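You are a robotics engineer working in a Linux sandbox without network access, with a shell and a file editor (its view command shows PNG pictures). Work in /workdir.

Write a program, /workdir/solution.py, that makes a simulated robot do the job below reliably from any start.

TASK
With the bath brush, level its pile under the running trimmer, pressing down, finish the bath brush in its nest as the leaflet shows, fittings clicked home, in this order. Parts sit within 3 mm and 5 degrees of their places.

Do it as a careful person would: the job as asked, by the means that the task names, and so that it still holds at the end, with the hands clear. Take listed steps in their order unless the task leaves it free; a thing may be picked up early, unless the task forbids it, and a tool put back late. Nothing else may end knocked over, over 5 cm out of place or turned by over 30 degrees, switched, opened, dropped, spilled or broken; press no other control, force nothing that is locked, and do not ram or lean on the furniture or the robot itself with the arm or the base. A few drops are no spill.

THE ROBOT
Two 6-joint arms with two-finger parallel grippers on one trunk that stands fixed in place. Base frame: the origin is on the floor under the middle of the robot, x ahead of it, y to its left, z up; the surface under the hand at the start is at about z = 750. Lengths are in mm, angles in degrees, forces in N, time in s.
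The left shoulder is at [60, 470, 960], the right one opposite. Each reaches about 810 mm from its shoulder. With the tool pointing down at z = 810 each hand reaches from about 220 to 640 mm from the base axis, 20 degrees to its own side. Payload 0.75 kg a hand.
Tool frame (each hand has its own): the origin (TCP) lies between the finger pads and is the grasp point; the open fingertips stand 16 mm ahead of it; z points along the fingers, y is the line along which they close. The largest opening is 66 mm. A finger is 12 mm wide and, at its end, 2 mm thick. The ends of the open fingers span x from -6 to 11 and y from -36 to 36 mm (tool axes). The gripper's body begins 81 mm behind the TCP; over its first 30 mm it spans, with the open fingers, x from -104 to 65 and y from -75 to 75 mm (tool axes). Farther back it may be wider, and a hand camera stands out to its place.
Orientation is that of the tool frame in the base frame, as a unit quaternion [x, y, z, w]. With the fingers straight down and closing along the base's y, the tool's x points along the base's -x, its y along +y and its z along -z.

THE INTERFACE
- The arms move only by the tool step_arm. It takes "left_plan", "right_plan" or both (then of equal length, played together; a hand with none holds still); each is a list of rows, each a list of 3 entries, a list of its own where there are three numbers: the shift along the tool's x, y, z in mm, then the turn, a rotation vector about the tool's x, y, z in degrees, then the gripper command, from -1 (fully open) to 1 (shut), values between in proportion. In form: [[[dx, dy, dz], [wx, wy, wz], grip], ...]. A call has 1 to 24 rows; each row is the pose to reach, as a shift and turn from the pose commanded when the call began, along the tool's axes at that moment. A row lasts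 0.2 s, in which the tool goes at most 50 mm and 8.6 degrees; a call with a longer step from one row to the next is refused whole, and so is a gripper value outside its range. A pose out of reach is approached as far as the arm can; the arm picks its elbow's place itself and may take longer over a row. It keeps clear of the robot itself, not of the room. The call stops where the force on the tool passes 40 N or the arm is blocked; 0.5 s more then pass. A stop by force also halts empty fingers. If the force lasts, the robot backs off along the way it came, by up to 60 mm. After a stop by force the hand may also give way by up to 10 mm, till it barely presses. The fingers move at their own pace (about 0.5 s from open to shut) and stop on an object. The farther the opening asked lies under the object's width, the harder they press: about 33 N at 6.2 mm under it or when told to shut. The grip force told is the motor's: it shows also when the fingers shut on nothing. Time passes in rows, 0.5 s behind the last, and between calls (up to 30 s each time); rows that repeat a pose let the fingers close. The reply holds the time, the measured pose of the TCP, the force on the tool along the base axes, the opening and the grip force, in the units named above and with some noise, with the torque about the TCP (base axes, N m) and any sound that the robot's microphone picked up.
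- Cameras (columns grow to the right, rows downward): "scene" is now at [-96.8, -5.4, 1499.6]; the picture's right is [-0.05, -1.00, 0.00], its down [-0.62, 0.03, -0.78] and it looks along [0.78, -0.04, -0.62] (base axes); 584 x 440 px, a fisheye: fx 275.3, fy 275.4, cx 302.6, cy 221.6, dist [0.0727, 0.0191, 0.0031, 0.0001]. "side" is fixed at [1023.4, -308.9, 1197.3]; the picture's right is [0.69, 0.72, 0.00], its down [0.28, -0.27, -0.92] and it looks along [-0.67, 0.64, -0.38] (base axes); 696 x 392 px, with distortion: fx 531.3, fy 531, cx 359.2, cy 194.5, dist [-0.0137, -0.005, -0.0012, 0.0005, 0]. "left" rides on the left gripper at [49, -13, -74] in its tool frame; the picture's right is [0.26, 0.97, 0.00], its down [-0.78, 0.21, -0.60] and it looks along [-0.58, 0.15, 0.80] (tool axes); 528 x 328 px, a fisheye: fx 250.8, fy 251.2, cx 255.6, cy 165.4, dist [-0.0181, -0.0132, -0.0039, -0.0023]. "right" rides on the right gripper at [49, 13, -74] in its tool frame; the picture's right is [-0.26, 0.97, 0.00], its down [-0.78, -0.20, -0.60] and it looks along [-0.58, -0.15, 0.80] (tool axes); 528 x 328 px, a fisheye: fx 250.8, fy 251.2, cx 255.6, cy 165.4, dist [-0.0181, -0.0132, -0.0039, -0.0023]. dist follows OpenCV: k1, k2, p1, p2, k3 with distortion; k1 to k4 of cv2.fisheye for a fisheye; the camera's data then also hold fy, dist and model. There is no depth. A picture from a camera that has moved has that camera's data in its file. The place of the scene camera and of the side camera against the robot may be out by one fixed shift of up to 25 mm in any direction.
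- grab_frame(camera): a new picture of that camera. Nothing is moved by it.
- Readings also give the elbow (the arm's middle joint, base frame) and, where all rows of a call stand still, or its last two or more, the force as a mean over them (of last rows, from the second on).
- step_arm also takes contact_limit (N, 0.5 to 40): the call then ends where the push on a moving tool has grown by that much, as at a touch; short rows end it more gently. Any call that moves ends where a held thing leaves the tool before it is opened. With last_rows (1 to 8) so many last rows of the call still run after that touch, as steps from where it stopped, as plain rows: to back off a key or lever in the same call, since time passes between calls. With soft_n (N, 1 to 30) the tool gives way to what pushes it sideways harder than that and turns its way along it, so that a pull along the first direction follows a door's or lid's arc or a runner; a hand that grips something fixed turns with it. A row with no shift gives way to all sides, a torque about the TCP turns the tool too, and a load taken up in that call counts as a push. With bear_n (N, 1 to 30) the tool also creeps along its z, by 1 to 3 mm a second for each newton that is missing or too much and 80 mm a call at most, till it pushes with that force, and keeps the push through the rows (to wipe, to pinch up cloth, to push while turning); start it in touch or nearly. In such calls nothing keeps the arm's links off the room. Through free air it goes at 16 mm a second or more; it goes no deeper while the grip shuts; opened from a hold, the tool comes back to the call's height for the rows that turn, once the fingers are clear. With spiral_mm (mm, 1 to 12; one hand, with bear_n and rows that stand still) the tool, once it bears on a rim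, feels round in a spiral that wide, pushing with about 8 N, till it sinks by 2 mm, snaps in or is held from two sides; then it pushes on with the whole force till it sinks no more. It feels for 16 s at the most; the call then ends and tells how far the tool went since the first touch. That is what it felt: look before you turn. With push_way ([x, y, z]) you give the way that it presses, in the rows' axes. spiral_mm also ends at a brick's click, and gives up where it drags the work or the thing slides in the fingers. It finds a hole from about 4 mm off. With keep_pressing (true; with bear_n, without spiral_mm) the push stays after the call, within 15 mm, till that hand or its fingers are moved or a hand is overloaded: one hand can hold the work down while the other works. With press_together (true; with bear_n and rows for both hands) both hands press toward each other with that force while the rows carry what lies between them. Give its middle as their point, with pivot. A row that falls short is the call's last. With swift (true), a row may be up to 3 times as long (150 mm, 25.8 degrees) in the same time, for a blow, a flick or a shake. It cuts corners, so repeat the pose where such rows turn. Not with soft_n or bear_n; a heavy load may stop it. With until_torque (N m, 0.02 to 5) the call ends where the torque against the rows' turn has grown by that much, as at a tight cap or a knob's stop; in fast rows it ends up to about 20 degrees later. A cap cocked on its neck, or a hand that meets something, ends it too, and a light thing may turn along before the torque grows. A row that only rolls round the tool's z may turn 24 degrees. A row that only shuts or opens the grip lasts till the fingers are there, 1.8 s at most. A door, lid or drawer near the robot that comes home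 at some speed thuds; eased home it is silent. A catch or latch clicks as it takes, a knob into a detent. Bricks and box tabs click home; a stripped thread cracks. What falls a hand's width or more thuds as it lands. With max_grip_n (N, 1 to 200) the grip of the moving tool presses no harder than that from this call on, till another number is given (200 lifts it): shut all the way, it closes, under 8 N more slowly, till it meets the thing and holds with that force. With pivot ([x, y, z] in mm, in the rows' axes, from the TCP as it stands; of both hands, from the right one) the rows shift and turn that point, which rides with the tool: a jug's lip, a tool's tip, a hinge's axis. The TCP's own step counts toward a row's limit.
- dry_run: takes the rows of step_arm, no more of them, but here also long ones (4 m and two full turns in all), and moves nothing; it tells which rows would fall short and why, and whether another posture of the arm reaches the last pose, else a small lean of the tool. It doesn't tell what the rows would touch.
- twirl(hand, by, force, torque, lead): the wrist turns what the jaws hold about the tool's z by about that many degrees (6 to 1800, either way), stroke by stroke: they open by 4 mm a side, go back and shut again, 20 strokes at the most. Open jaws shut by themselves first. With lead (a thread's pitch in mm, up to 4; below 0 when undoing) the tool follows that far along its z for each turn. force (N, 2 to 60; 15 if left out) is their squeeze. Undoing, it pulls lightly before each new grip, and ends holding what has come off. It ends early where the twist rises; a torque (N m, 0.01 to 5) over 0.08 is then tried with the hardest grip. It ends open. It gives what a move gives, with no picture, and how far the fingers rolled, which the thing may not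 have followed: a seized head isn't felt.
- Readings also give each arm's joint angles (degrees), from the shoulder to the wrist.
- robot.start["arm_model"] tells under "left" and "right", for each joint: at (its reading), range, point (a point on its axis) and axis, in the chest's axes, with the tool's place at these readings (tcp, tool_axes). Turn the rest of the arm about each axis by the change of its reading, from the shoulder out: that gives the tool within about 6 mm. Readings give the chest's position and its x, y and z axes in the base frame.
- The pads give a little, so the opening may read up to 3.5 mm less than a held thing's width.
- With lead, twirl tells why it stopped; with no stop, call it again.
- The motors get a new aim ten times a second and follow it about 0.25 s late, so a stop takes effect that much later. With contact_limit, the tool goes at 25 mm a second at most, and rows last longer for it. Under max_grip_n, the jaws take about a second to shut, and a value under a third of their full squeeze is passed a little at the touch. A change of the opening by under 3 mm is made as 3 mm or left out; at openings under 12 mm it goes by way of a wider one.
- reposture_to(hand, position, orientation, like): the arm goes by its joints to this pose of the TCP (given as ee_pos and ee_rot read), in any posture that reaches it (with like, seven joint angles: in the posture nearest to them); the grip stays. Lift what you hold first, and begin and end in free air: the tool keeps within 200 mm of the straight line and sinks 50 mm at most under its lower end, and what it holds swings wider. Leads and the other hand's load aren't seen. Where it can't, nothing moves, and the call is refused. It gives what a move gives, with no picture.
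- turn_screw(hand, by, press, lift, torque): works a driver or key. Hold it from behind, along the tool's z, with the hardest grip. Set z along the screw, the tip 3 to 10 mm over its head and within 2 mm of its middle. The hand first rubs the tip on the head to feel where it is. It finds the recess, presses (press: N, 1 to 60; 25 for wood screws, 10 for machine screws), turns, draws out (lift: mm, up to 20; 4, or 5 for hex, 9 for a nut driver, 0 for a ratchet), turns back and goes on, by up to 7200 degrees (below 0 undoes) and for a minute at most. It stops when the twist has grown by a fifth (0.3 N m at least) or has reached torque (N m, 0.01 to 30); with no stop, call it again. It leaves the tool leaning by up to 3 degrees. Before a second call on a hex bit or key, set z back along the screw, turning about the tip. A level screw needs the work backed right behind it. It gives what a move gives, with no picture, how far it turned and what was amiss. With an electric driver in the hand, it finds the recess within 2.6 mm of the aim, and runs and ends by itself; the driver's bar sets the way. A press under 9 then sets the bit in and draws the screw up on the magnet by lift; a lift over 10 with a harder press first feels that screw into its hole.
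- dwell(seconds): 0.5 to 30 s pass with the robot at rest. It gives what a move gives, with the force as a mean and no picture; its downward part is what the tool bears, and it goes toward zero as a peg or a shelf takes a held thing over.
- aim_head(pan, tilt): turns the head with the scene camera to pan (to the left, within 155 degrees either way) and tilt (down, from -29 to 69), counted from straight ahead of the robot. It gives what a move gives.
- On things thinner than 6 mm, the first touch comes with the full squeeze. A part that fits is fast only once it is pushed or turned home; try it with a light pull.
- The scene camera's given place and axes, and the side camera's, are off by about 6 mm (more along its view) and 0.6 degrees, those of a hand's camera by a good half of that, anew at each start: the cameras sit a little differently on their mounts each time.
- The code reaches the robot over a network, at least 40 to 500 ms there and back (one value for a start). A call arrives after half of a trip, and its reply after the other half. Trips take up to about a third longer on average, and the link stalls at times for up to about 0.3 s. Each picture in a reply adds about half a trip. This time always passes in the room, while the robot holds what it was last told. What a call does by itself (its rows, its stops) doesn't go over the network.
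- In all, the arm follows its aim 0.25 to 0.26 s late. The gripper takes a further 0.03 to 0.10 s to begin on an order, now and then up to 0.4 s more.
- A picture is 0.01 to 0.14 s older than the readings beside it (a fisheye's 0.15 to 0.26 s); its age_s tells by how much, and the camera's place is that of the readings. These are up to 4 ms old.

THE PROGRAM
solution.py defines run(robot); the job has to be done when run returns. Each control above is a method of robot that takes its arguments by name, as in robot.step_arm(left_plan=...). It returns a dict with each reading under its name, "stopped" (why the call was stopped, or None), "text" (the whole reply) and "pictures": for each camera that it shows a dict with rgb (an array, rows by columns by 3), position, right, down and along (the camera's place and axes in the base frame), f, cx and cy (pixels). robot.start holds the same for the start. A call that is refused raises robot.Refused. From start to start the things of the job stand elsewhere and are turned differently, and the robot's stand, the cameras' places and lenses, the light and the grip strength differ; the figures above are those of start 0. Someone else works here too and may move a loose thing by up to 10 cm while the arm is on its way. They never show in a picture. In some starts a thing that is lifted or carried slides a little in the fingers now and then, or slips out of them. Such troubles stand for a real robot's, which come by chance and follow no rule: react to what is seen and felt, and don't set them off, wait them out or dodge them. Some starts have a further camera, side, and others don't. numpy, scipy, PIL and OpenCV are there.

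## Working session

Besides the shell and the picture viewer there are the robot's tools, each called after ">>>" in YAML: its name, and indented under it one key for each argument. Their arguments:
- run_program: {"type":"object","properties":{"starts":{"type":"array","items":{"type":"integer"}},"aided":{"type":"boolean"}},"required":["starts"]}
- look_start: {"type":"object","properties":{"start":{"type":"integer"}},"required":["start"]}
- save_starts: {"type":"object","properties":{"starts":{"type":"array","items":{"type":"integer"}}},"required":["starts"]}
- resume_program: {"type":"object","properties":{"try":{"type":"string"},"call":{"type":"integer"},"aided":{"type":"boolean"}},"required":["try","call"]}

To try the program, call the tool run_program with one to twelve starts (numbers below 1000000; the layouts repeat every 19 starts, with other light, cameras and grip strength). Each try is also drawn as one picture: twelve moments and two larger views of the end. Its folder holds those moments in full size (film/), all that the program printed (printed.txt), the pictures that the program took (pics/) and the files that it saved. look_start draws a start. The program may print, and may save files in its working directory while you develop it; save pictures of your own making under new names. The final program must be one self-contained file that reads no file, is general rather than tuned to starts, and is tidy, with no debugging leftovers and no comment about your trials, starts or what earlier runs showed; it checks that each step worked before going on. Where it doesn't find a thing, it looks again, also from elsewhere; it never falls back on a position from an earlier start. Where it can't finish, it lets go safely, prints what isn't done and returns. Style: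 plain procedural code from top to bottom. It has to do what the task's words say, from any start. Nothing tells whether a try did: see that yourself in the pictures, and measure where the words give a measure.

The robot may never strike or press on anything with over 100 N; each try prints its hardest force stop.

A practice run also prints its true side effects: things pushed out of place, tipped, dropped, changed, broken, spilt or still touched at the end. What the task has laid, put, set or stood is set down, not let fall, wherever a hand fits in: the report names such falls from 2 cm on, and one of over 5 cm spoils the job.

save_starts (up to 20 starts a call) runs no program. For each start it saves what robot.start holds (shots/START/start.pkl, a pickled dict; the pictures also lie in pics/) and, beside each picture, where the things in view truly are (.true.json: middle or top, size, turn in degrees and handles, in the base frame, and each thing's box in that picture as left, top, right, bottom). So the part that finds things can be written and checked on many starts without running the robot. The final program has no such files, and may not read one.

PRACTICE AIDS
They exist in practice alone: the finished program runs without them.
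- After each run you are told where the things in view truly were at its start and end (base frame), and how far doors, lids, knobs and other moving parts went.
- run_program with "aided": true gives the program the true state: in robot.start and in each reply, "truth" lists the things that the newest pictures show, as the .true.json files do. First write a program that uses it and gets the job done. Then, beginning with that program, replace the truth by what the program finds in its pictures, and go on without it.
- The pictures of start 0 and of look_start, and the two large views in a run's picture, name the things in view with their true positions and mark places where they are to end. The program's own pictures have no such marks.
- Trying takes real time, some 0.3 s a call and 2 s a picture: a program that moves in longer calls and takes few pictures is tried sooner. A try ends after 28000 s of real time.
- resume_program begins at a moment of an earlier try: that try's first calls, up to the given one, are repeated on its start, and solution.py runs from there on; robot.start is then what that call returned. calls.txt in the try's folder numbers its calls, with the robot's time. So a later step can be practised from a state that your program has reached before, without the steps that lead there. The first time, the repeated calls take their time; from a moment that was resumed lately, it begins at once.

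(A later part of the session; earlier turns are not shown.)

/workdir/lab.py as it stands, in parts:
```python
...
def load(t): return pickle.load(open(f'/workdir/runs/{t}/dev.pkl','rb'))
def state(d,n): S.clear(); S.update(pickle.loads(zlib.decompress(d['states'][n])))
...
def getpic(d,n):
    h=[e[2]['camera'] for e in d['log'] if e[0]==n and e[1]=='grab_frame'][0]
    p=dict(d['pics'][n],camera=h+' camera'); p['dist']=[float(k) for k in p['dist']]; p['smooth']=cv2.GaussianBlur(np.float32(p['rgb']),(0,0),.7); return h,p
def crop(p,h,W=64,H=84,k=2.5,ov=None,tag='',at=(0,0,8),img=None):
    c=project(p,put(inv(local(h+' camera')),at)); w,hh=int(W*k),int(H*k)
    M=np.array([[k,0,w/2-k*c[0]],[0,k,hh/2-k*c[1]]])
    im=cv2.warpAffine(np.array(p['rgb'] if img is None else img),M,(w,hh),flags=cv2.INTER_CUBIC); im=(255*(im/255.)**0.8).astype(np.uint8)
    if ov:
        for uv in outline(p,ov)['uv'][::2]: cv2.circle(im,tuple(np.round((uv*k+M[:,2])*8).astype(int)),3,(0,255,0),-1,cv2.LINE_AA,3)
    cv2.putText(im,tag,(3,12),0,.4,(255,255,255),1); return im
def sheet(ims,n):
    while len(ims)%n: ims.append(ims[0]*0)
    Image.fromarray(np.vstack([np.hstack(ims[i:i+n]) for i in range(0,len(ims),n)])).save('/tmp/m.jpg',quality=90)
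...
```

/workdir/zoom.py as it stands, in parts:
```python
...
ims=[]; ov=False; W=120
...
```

View /tmp/m.jpg

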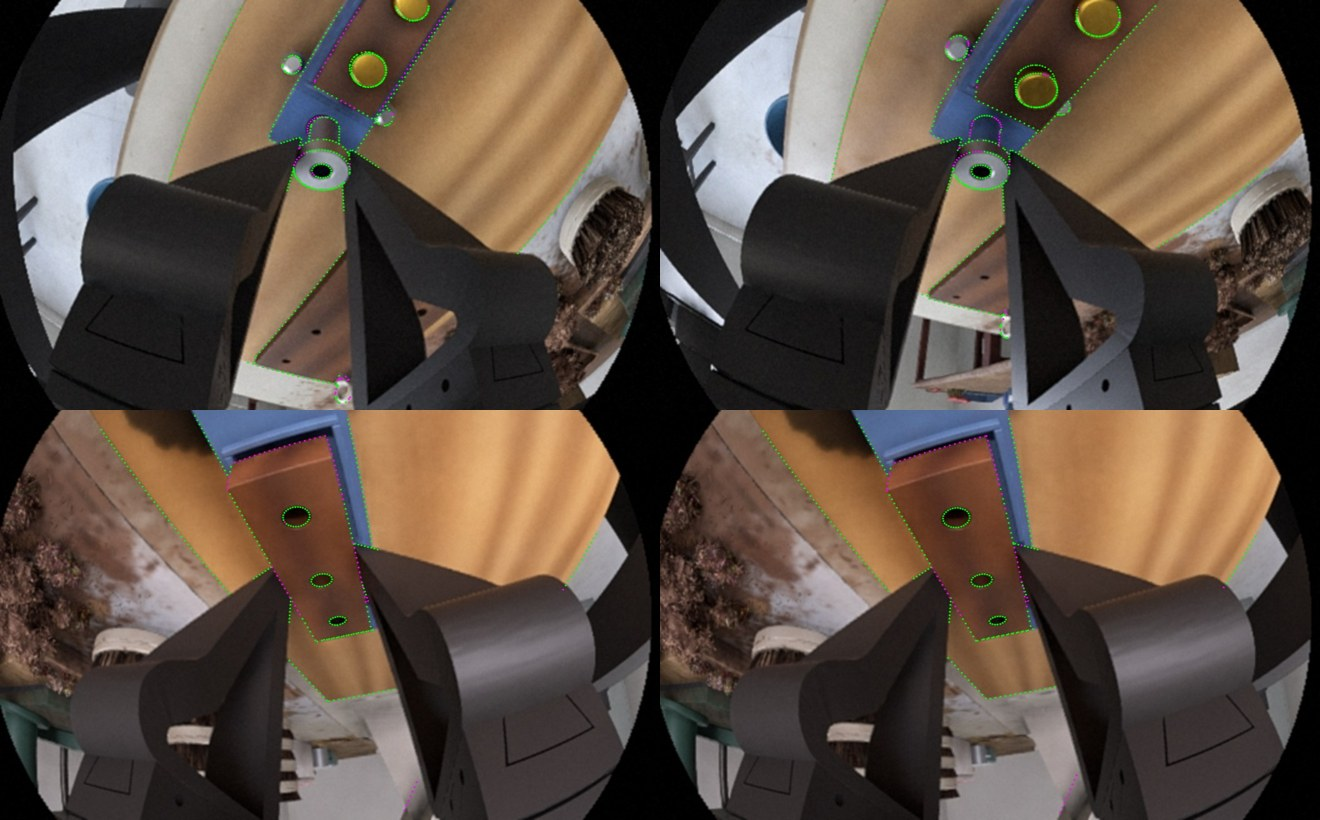

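View /workdir/runs/045_start254/film.png

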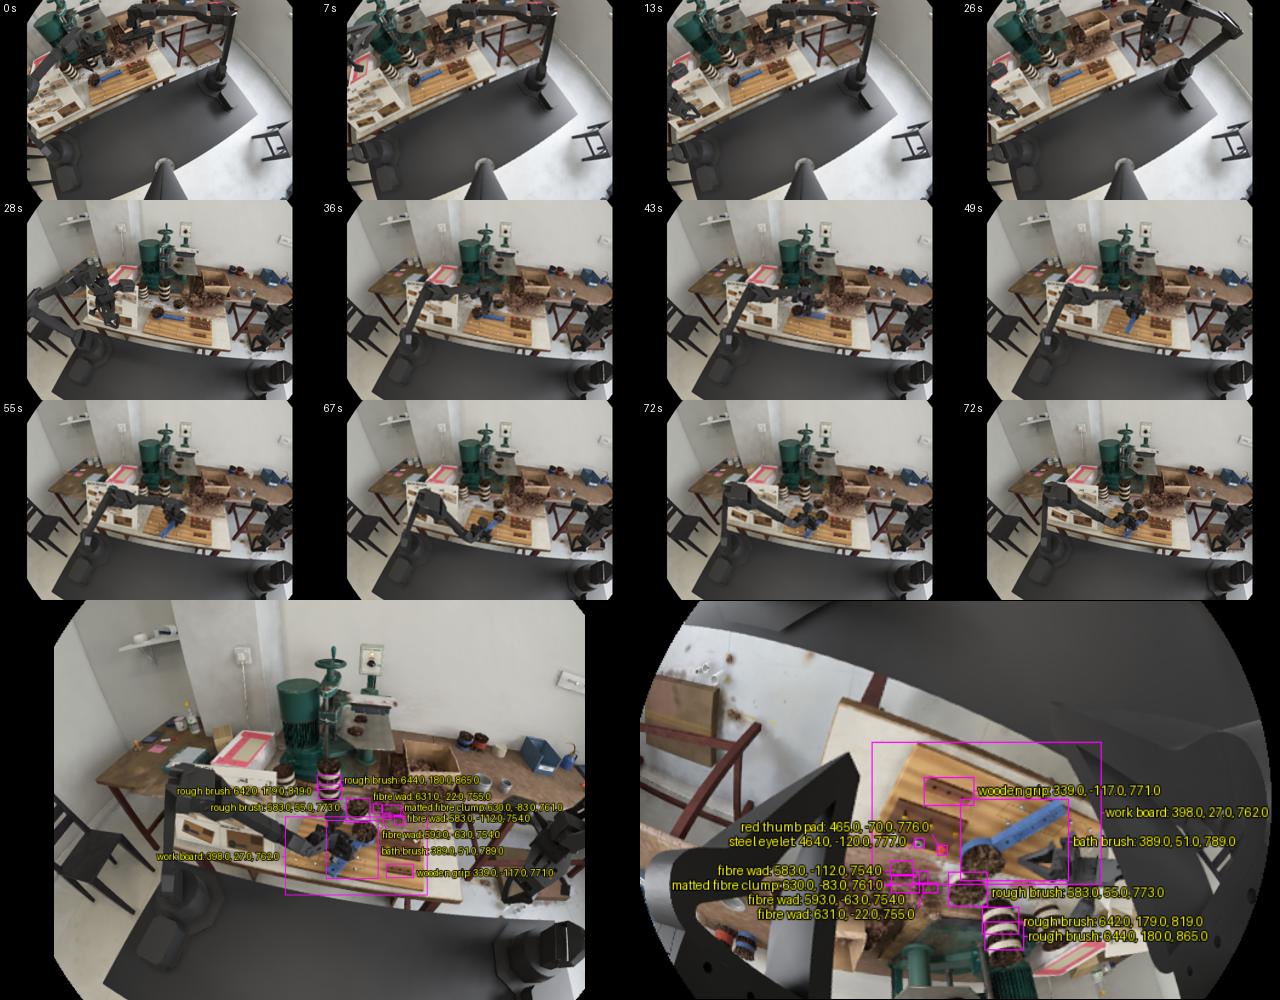

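```bash
cd /workdir; cat zoom.py; cat > /tmp/z.py <<'EOF'
exec(open('lab.py').read())
d=load('045_start247'); ims=[];im2=[]
for n in (338,342,344,346,352,358,364):
    h,p=getpic(d,n); state(d,n); ims.append(crop(p,h,56,70,4,None,str(n))); im2.append(crop(p,h,56,70,4,['eyelet','brush'],str(n)))
sheet(ims+im2,7)
EOF
python /tmp/z.py
```

```text
"""zoom.py [o] run calls... : zoom round the fingertips (o: with the state's outline after the look)"""
exec(open('lab.py').read())
from PIL import Image
ims=[]; ov=False; W=120
for a in sys.argv[1:]:
    if a=='o': ov=not ov; continue
    if a[0]=='w': W=int(a[1:]); continue
    if '_' in a: d=load(a); continue
    n=max(k for k in d["pics"] if k<=int(a)); state(d,n if n in d['states'] else n-1); p=dict(d['pics'][n]); p['dist']=[float(k) for k in p['dist']]
    h=[e[2]['camera'] for e in d['log'] if e[0]==n and e[1]=='grab_frame'][0]; p['camera']=h+' camera'
    c=project(p,put(inv(local(h+' camera')),(0,0,14))); k=480/W
    M=np.array([[k,0,240-k*c[0]],[0,k,200-k*c[1]]])
    im=cv2.warpAffine(np.array(p['rgb']),M,(480,400),flags=cv2.INTER_CUBIC); im=(255*(im/255.)**0.8).astype(np.uint8)
    if ov:
        for uv in outline(p,S['shown'])['uv']: cv2.circle(im,tuple(np.round((uv*k+M[:,2])*8).astype(int)),8,(0,255,0),-1,cv2.LINE_AA,3)
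    cv2.putText(im,str(n),(5,20),0,.7,(255,255,0),2); ims.append(im)
while len(ims)%3: ims.append(ims[0]*0)
Image.fromarray(np.vstack([np.hstack(ims[i:i+3]) for i in range(0,len(ims),3)])).save('/tmp/m.jpg',quality=90)
```

View /tmp/m.jpg

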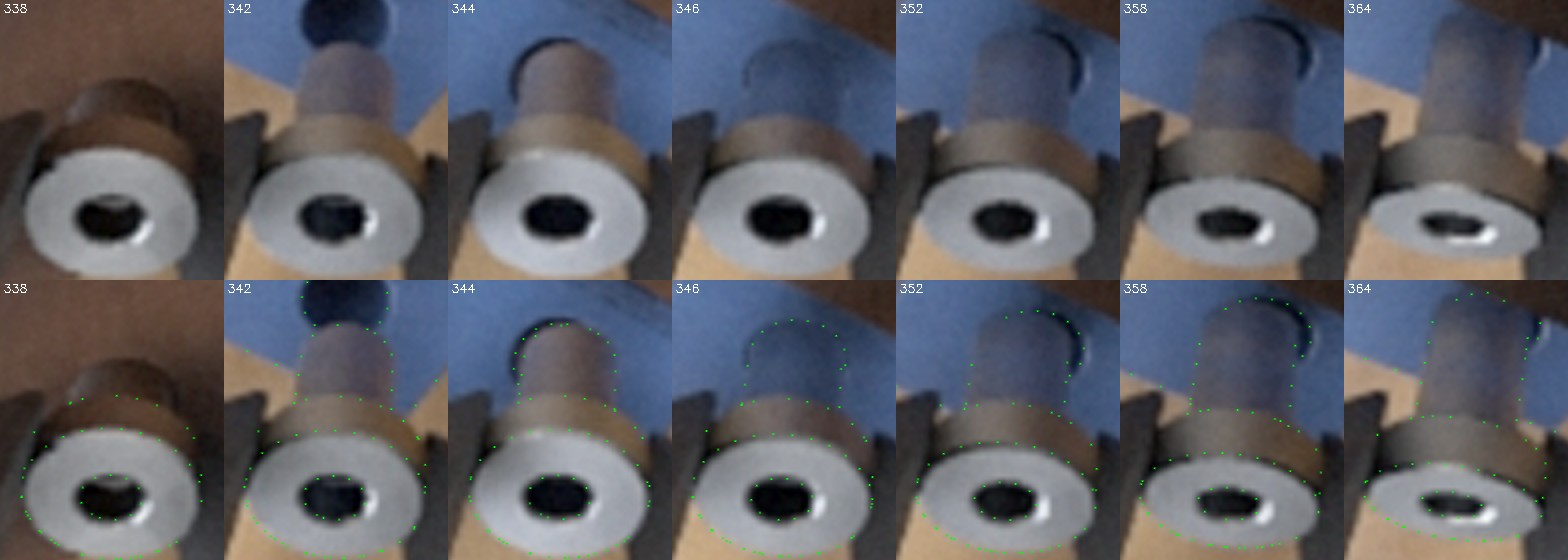

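```bash
cd /workdir; grep -H "left the tool" runs/*/printed.txt | cut -c6-110; ls runs | wc -l; ls runs | sed 's/.*start//' | sort -un | tr '\n' ' '; echo; grep -H "Lost(" runs/*/printed.txt | awk -F: '!s[$1]++' | cut -c6-130; cat fake.py
```

```text
043_start237/printed.txt:[82 124s]    TEXT stopped in row 7 (left hand): the held thing left the tool; th
043_start238/printed.txt:[85 146s]    TEXT stopped in row 5 (left hand): the held thing left the tool; th
043_start239/printed.txt:[81 114s]    TEXT heard: thud | stopped in row 10 (left hand): the held thing le
044_start6/printed.txt:[36 50s]    TEXT stopped in row 9 (left hand): the held thing left the tool; the c
045_start254/printed.txt:[51 69s]    TEXT stopped in row 4 (left hand): the held thing left the tool; the
048_start253/printed.txt:[115 181s]    TEXT stopped in row 6 (left hand): the held thing left the tool; t
049_start253/printed.txt:[97 148s]    TEXT stopped in row 5 (left hand): the held thing left the tool; th
127
0 1 2 3 4 5 6 8 9 10 11 12 13 15 17 100 101 102 103 104 105 106 107 108 109 200 201 202 203 204 205 207 208 209 228 231 233 234 235 236 237 238 239 240 242 245 247 248 249 250 252 253 254 256 257 261 262 264 
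020_start0/printed.txt:[26 33s] > take RAISED Lost('the brush is not where it was')
020_start2/printed.txt:[104 174s] > take RAISED Lost('the brush is not where it was')
020_start5/printed.txt:    raise Lost(f'the {name} is not where it was')
037_start9/printed.txt:[222 428s] > fit_part RAISED Lost('the rivet 2 is not where it was')
039_start205/printed.txt:[239 294s] > let_go RAISED Lost('the rivet 3 is not where it was')
043_start231/printed.txt:    raise Lost(f'the {name} is not in the fingers')
043_start235/printed.txt:[106 176s] > take RAISED Lost('the brush is not where it was')
043_start240/printed.txt:[107 176s] > take RAISED Lost('the brush is not where it was')
043_start245/printed.txt:[77 118s] > let_go RAISED Lost('the brush is not where it was')
045_start249/printed.txt:[129 177s] > let_go RAISED Lost('the brush is not where it was')
045_start257/printed.txt:[81 114s] > let_go RAISED Lost('the brush is not where it was')
"""kinematic stand-in: checks the program for crashes and planning failures, with no vision"""
import pickle,sys,time,json,os
import numpy as np
from b4 import machine
import bundle
src=open('solution.py').read(); os.makedirs('/tmp/fake',exist_ok=True)
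LEAF=pickle.load(open('keep/leaf.pkl','rb')) if os.path.exists('keep/leaf.pkl') else {}
for n in map(int,sys.argv[2:]):
    g={}; exec(compile(src,'solution.py','exec'),g); S=g['S']; flat=g['flat']; inv=np.linalg.inv
    class R:
        Refused=RuntimeError
        def __init__(s):
            s.start=pickle.load(open(f'/workdir/shots/{n}/start.pkl','rb')); s.r=dict(s.start,text='')
        def set(s,h,q,dt):
            T=S['nodes'][h+' shoulder']['T']@g['arm'](h,q)
            s.r=dict(s.r,**{h+'_ee_pos':T[:3,3],h+'_ee_rot':g['Rot'].from_matrix(T[:3,:3]).as_quat(),h+'_joint angles':np.insert(q,2,0),'clock':s.r['clock']+dt}); return s.r
        def reposture_to(s,hand,position,orientation,like): return s.set(hand,S['q'][hand],1.5)
        def step_arm(s,**kw):
            h='left' if 'left_plan' in kw else 'right'; rows=kw[h+'_plan']; P=[np.eye(4)]+[g['nudge'](np.r_[r[0],r[1]]) for r in rows]; json.dumps(kw)
            for a,b in zip(P,P[1:]):
                d=g['gap'](np.linalg.inv(a)@b); assert np.linalg.norm(d[:3])<=50 and np.linalg.norm(d[3:])<=8.6,d
            s.r[h+'_width']=max(33*(1-rows[-1][2]),S.get('fakew',0)); s.r['text']='heard: snap' if len(rows)==3 and any(f.name=='click_home' for f in __import__('traceback').extract_stack()) else ''
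            return s.set(h,S['q'][h],.2*len(rows)+.8+6*('bear_n' in kw))
        def dwell(s,**k): return s.r
        def aim_head(s,**k): return s.r
    b=bundle.truth(n)['work board']
    def survey():
        g['place']('board','room',flat(*b['centre'][:2],766,b['yaw'])); g['place']('trimmer','room',machine(n)); g['place']('leaflet','room',LEAF.get(n,flat(b['centre'][0]-90,b['centre'][1]+485,750,2)))
        for k,v in g['LAID_OUT'].items(): g['place'](k,'board',flat(*v))
    g['survey']=survey; g['look']=lambda h,*a,**k: dict.fromkeys(S['shown'],.9); g['see_fingers']=lambda *a: True
    d0=g['follow']; worst=[]
    def dr(h,path,*a,**k):
        name=g['held'](h); P=np.atleast_2d(path)
        if 'board' in S['nodes']:
            balls=g['hand_balls'](h,g['width'](h)); balls=balls[balls[:,2]<-45]
            c=g['clearance'](h,P,balls,g['obstacles']()).min()
            if c<12: worst.append((g['D']['n'],int(c)))
        r=d0(h,path,*a,**k); g['note'](robot.set(h,P[-1],0)); return r
    g['follow']=dr
    t0=g['take']
    def take(h,name,*a,**k): S['fakew']=g['across'](name); return t0(h,name,*a,**k)
    g['take']=take
    if os.path.exists('fake_extra.py'): exec(open('fake_extra.py').read())
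    keys=sys.argv[1].split(',')
    def pr(*a,**k):
        t=' '.join(map(str,a))
        if 'Traceback' in t: L=[l.strip() for l in t.strip().split('\n') if '^' not in l and '~' not in l]; t='Trace '+' '.join(L[-3:])[-230:]
        if t.strip() and (keys==['v'] or any(x in t for x in keys+['Trace','RAISED','Not done'])): print(t)
    robot=R(); os.chdir('/tmp/fake'); t=time.time(); print('== layout',n); g['print']=pr; g['run'](robot); print('cpu',round(time.time()-t,1),'clock',round(robot.r['clock']),'room',min(worst,key=lambda w:w[1],default='')); os.chdir('/workdir')
```

```bash
cd /workdir; R="(-159,-37,40),(-96,-36,40),(-76,-20,40)"; L="(-113,50,40),(-107,40,40),(-108,-2,40),(-76,-9,40)"
python w4.py  "[$R,(-60,-14,22),(-25,-6,20),(12,-4,20),(-25,-6,20),(-76,-20,20),(-50,-12,40),(5,-12,40),(38,-18,40)]" \
 "[$R,(-60,-12,22),(-25,-4,20),(12,6,20),(-25,-4,20),(-76,-20,20),(-50,-12,40),(5,-2,40),(22,12,40),(38,28,40)]" \
 "[$R,(-60,-12,22),(-25,-6,20),(12,-4,20),(-25,-4,20),(-76,-20,20),(-50,-12,40),(5,-8,40),(22,0,40),(35,4,40)]" \
 "[$R,(-60,-14,22),(-25,-6,20),(10,10,20),(-25,-6,20),(-76,-20,20),(-50,-12,40),(5,4,40),(22,20,40),(36,42,40)]" \
 "[$L,(-60,-10,22),(-25,-4,20),(12,6,20),(-25,-4,20),(-76,-9,20),(-50,-9,40),(5,-2,40),(22,12,40),(38,30,40)]" \
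 "[(-113,50,40),(-100,45,40),(-76,10,40),(-60,8,22),(-25,8,20),(10,16,20),(-25,8,20),(-76,10,20),(-50,8,40),(5,8,40),(22,20,40),(36,42,40)]" \
 "[(-125,28,40),(-100,15,40),(-76,5,40),(-60,5,22),(-25,8,20),(10,16,20),(-25,8,20),(-76,10,20),(-50,8,40),(5,8,40),(22,20,40),(36,42,40)]" \
 "[(-140,0,40),(-100,-10,40),(-76,-10,40),(-60,-6,22),(-25,4,20),(10,16,20),(-25,8,20),(-76,10,20),(-50,8,40),(5,8,40),(22,20,40),(36,42,40)]" | grep -v '^\['; cat wd.py; python wd.py 045 | head -14
```

```text
 drop [1 0 0 0 0 0 0 0 0 0 0 0 0 0 0 0 0 0 0] 
 jam  [0 0 0 1 0 0 0 0 0 0 0 0 0 0 0 0 0 0 0]
 drop [0 0 0 0 0 0 0 2 1 0 0 0 0 0 0 0 1 0 0] 
 jam  [0 8 8 7 8 8 8 8 8 8 8 5 6 8 8 8 8 7 0]
 drop [0 0 0 0 0 0 0 0 0 0 0 0 0 0 0 0 0 0 0] 
 jam  [0 0 2 1 0 0 0 2 1 0 0 0 0 0 1 0 1 0 0]
 drop [0 8 7 1 6 5 8 8 6 6 7 0 1 4 8 3 8 2 0] 
 jam  [1 8 8 8 8 8 8 8 8 8 8 8 8 8 8 8 8 8 0]
 drop [0 0 0 0 0 3 0 0 0 0 0 0 0 0 0 0 0 0 0] 
 jam  [0 0 0 0 0 0 0 0 0 0 1 0 6 0 2 0 0 0 0]
 drop [0 0 0 0 0 6 0 0 0 0 0 0 0 0 0 0 0 0 0] 
 jam  [0 2 1 0 0 0 0 0 0 1 1 0 0 5 0 7 0 0 0]
 drop [0 0 0 0 0 0 0 0 0 0 1 0 0 0 5 0 0 0 0] 
 jam  [0 5 4 0 1 0 0 1 0 0 5 1 0 2 7 8 0 3 0]
 drop [0 2 0 0 3 0 1 0 0 0 0 0 0 0 4 0 0 0 0] 
 jam  [1 8 7 1 6 6 5 7 3 1 7 2 0 6 8 8 4 5 0]
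import pickle,sys,glob,numpy as np
for r in sorted(glob.glob(f'runs/{sys.argv[1]}*')):
    d=pickle.load(open(r+'/dev.pkl','rb')); drum=None; best=None; wads=[]
    for e in d['log']:
        if e[1]=='drive': continue
        T=e[3].get('truth',[])
        for t in T:
            if t['name']=='sanding drum': drum=np.array(t['centre'])
        if drum is None: continue
        w=[(np.array(t['centre'])-drum)[:2].astype(int).tolist() for t in T if ('wad' in t['name'] or 'clump' in t['name']) and t['centre'][2]>985]
        B=[t for t in T if t['name']=='bath brush' and t['centre'][2]>1005]
        if B:
            y=np.radians(B[0]['yaw']); p=(np.array(B[0]['centre'])-drum)[:2]-77*np.array([np.cos(y),np.sin(y)])
            if best is None or p[0]>best[0][0]-0.5 and p[0]<-10: best=(p.round(),e[0],w if w else wads,B[0]['yaw'])
        if w: wads=w
    print(r[5:],best, 'end',wads)
045_start247 (array([-15., -18.]), 103, [[-11, 49]], 161.0) end [[-10, 53]]
045_start248 (array([-13., -40.]), 103, [[-103, 81], [10, 38]], 144.0) end [[-95, 87]]
045_start249 (array([-12., -26.]), 113, [[-106, 87], [-39, 72]], 146.0) end [[-96, 96], [-39, 72]]
045_start250 (array([-18., -24.]), 107, [[-101, 67]], 153.0) end [[-101, 67]]
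045_start252 (array([-11., -13.]), 106, [[16, 47]], 148.0) end [[17, 53]]
045_start253 (array([-14., -20.]), 105, [[-157, -55], [-28, 88]], 152.0) end [[-157, -55], [-28, 88]]
045_start254 None end []
045_start256 (array([-15., -24.]), 107, [[-113, 84], [-23, 55]], 150.0) end [[-113, 84], [-23, 55]]
045_start257 None end []
045_start261 (array([-10., -22.]), 107, [[-87, 81], [-19, 77]], 146.0) end [[-87, 81], [-19, 77]]
045_start262 (array([-15., -33.]), 103, [[-106, 76]], 149.0) end [[-106, 76]]
045_start264 (array([-13., -25.]), 102, [[-75, 68]], 146.0) end [[-58, 83]]
```

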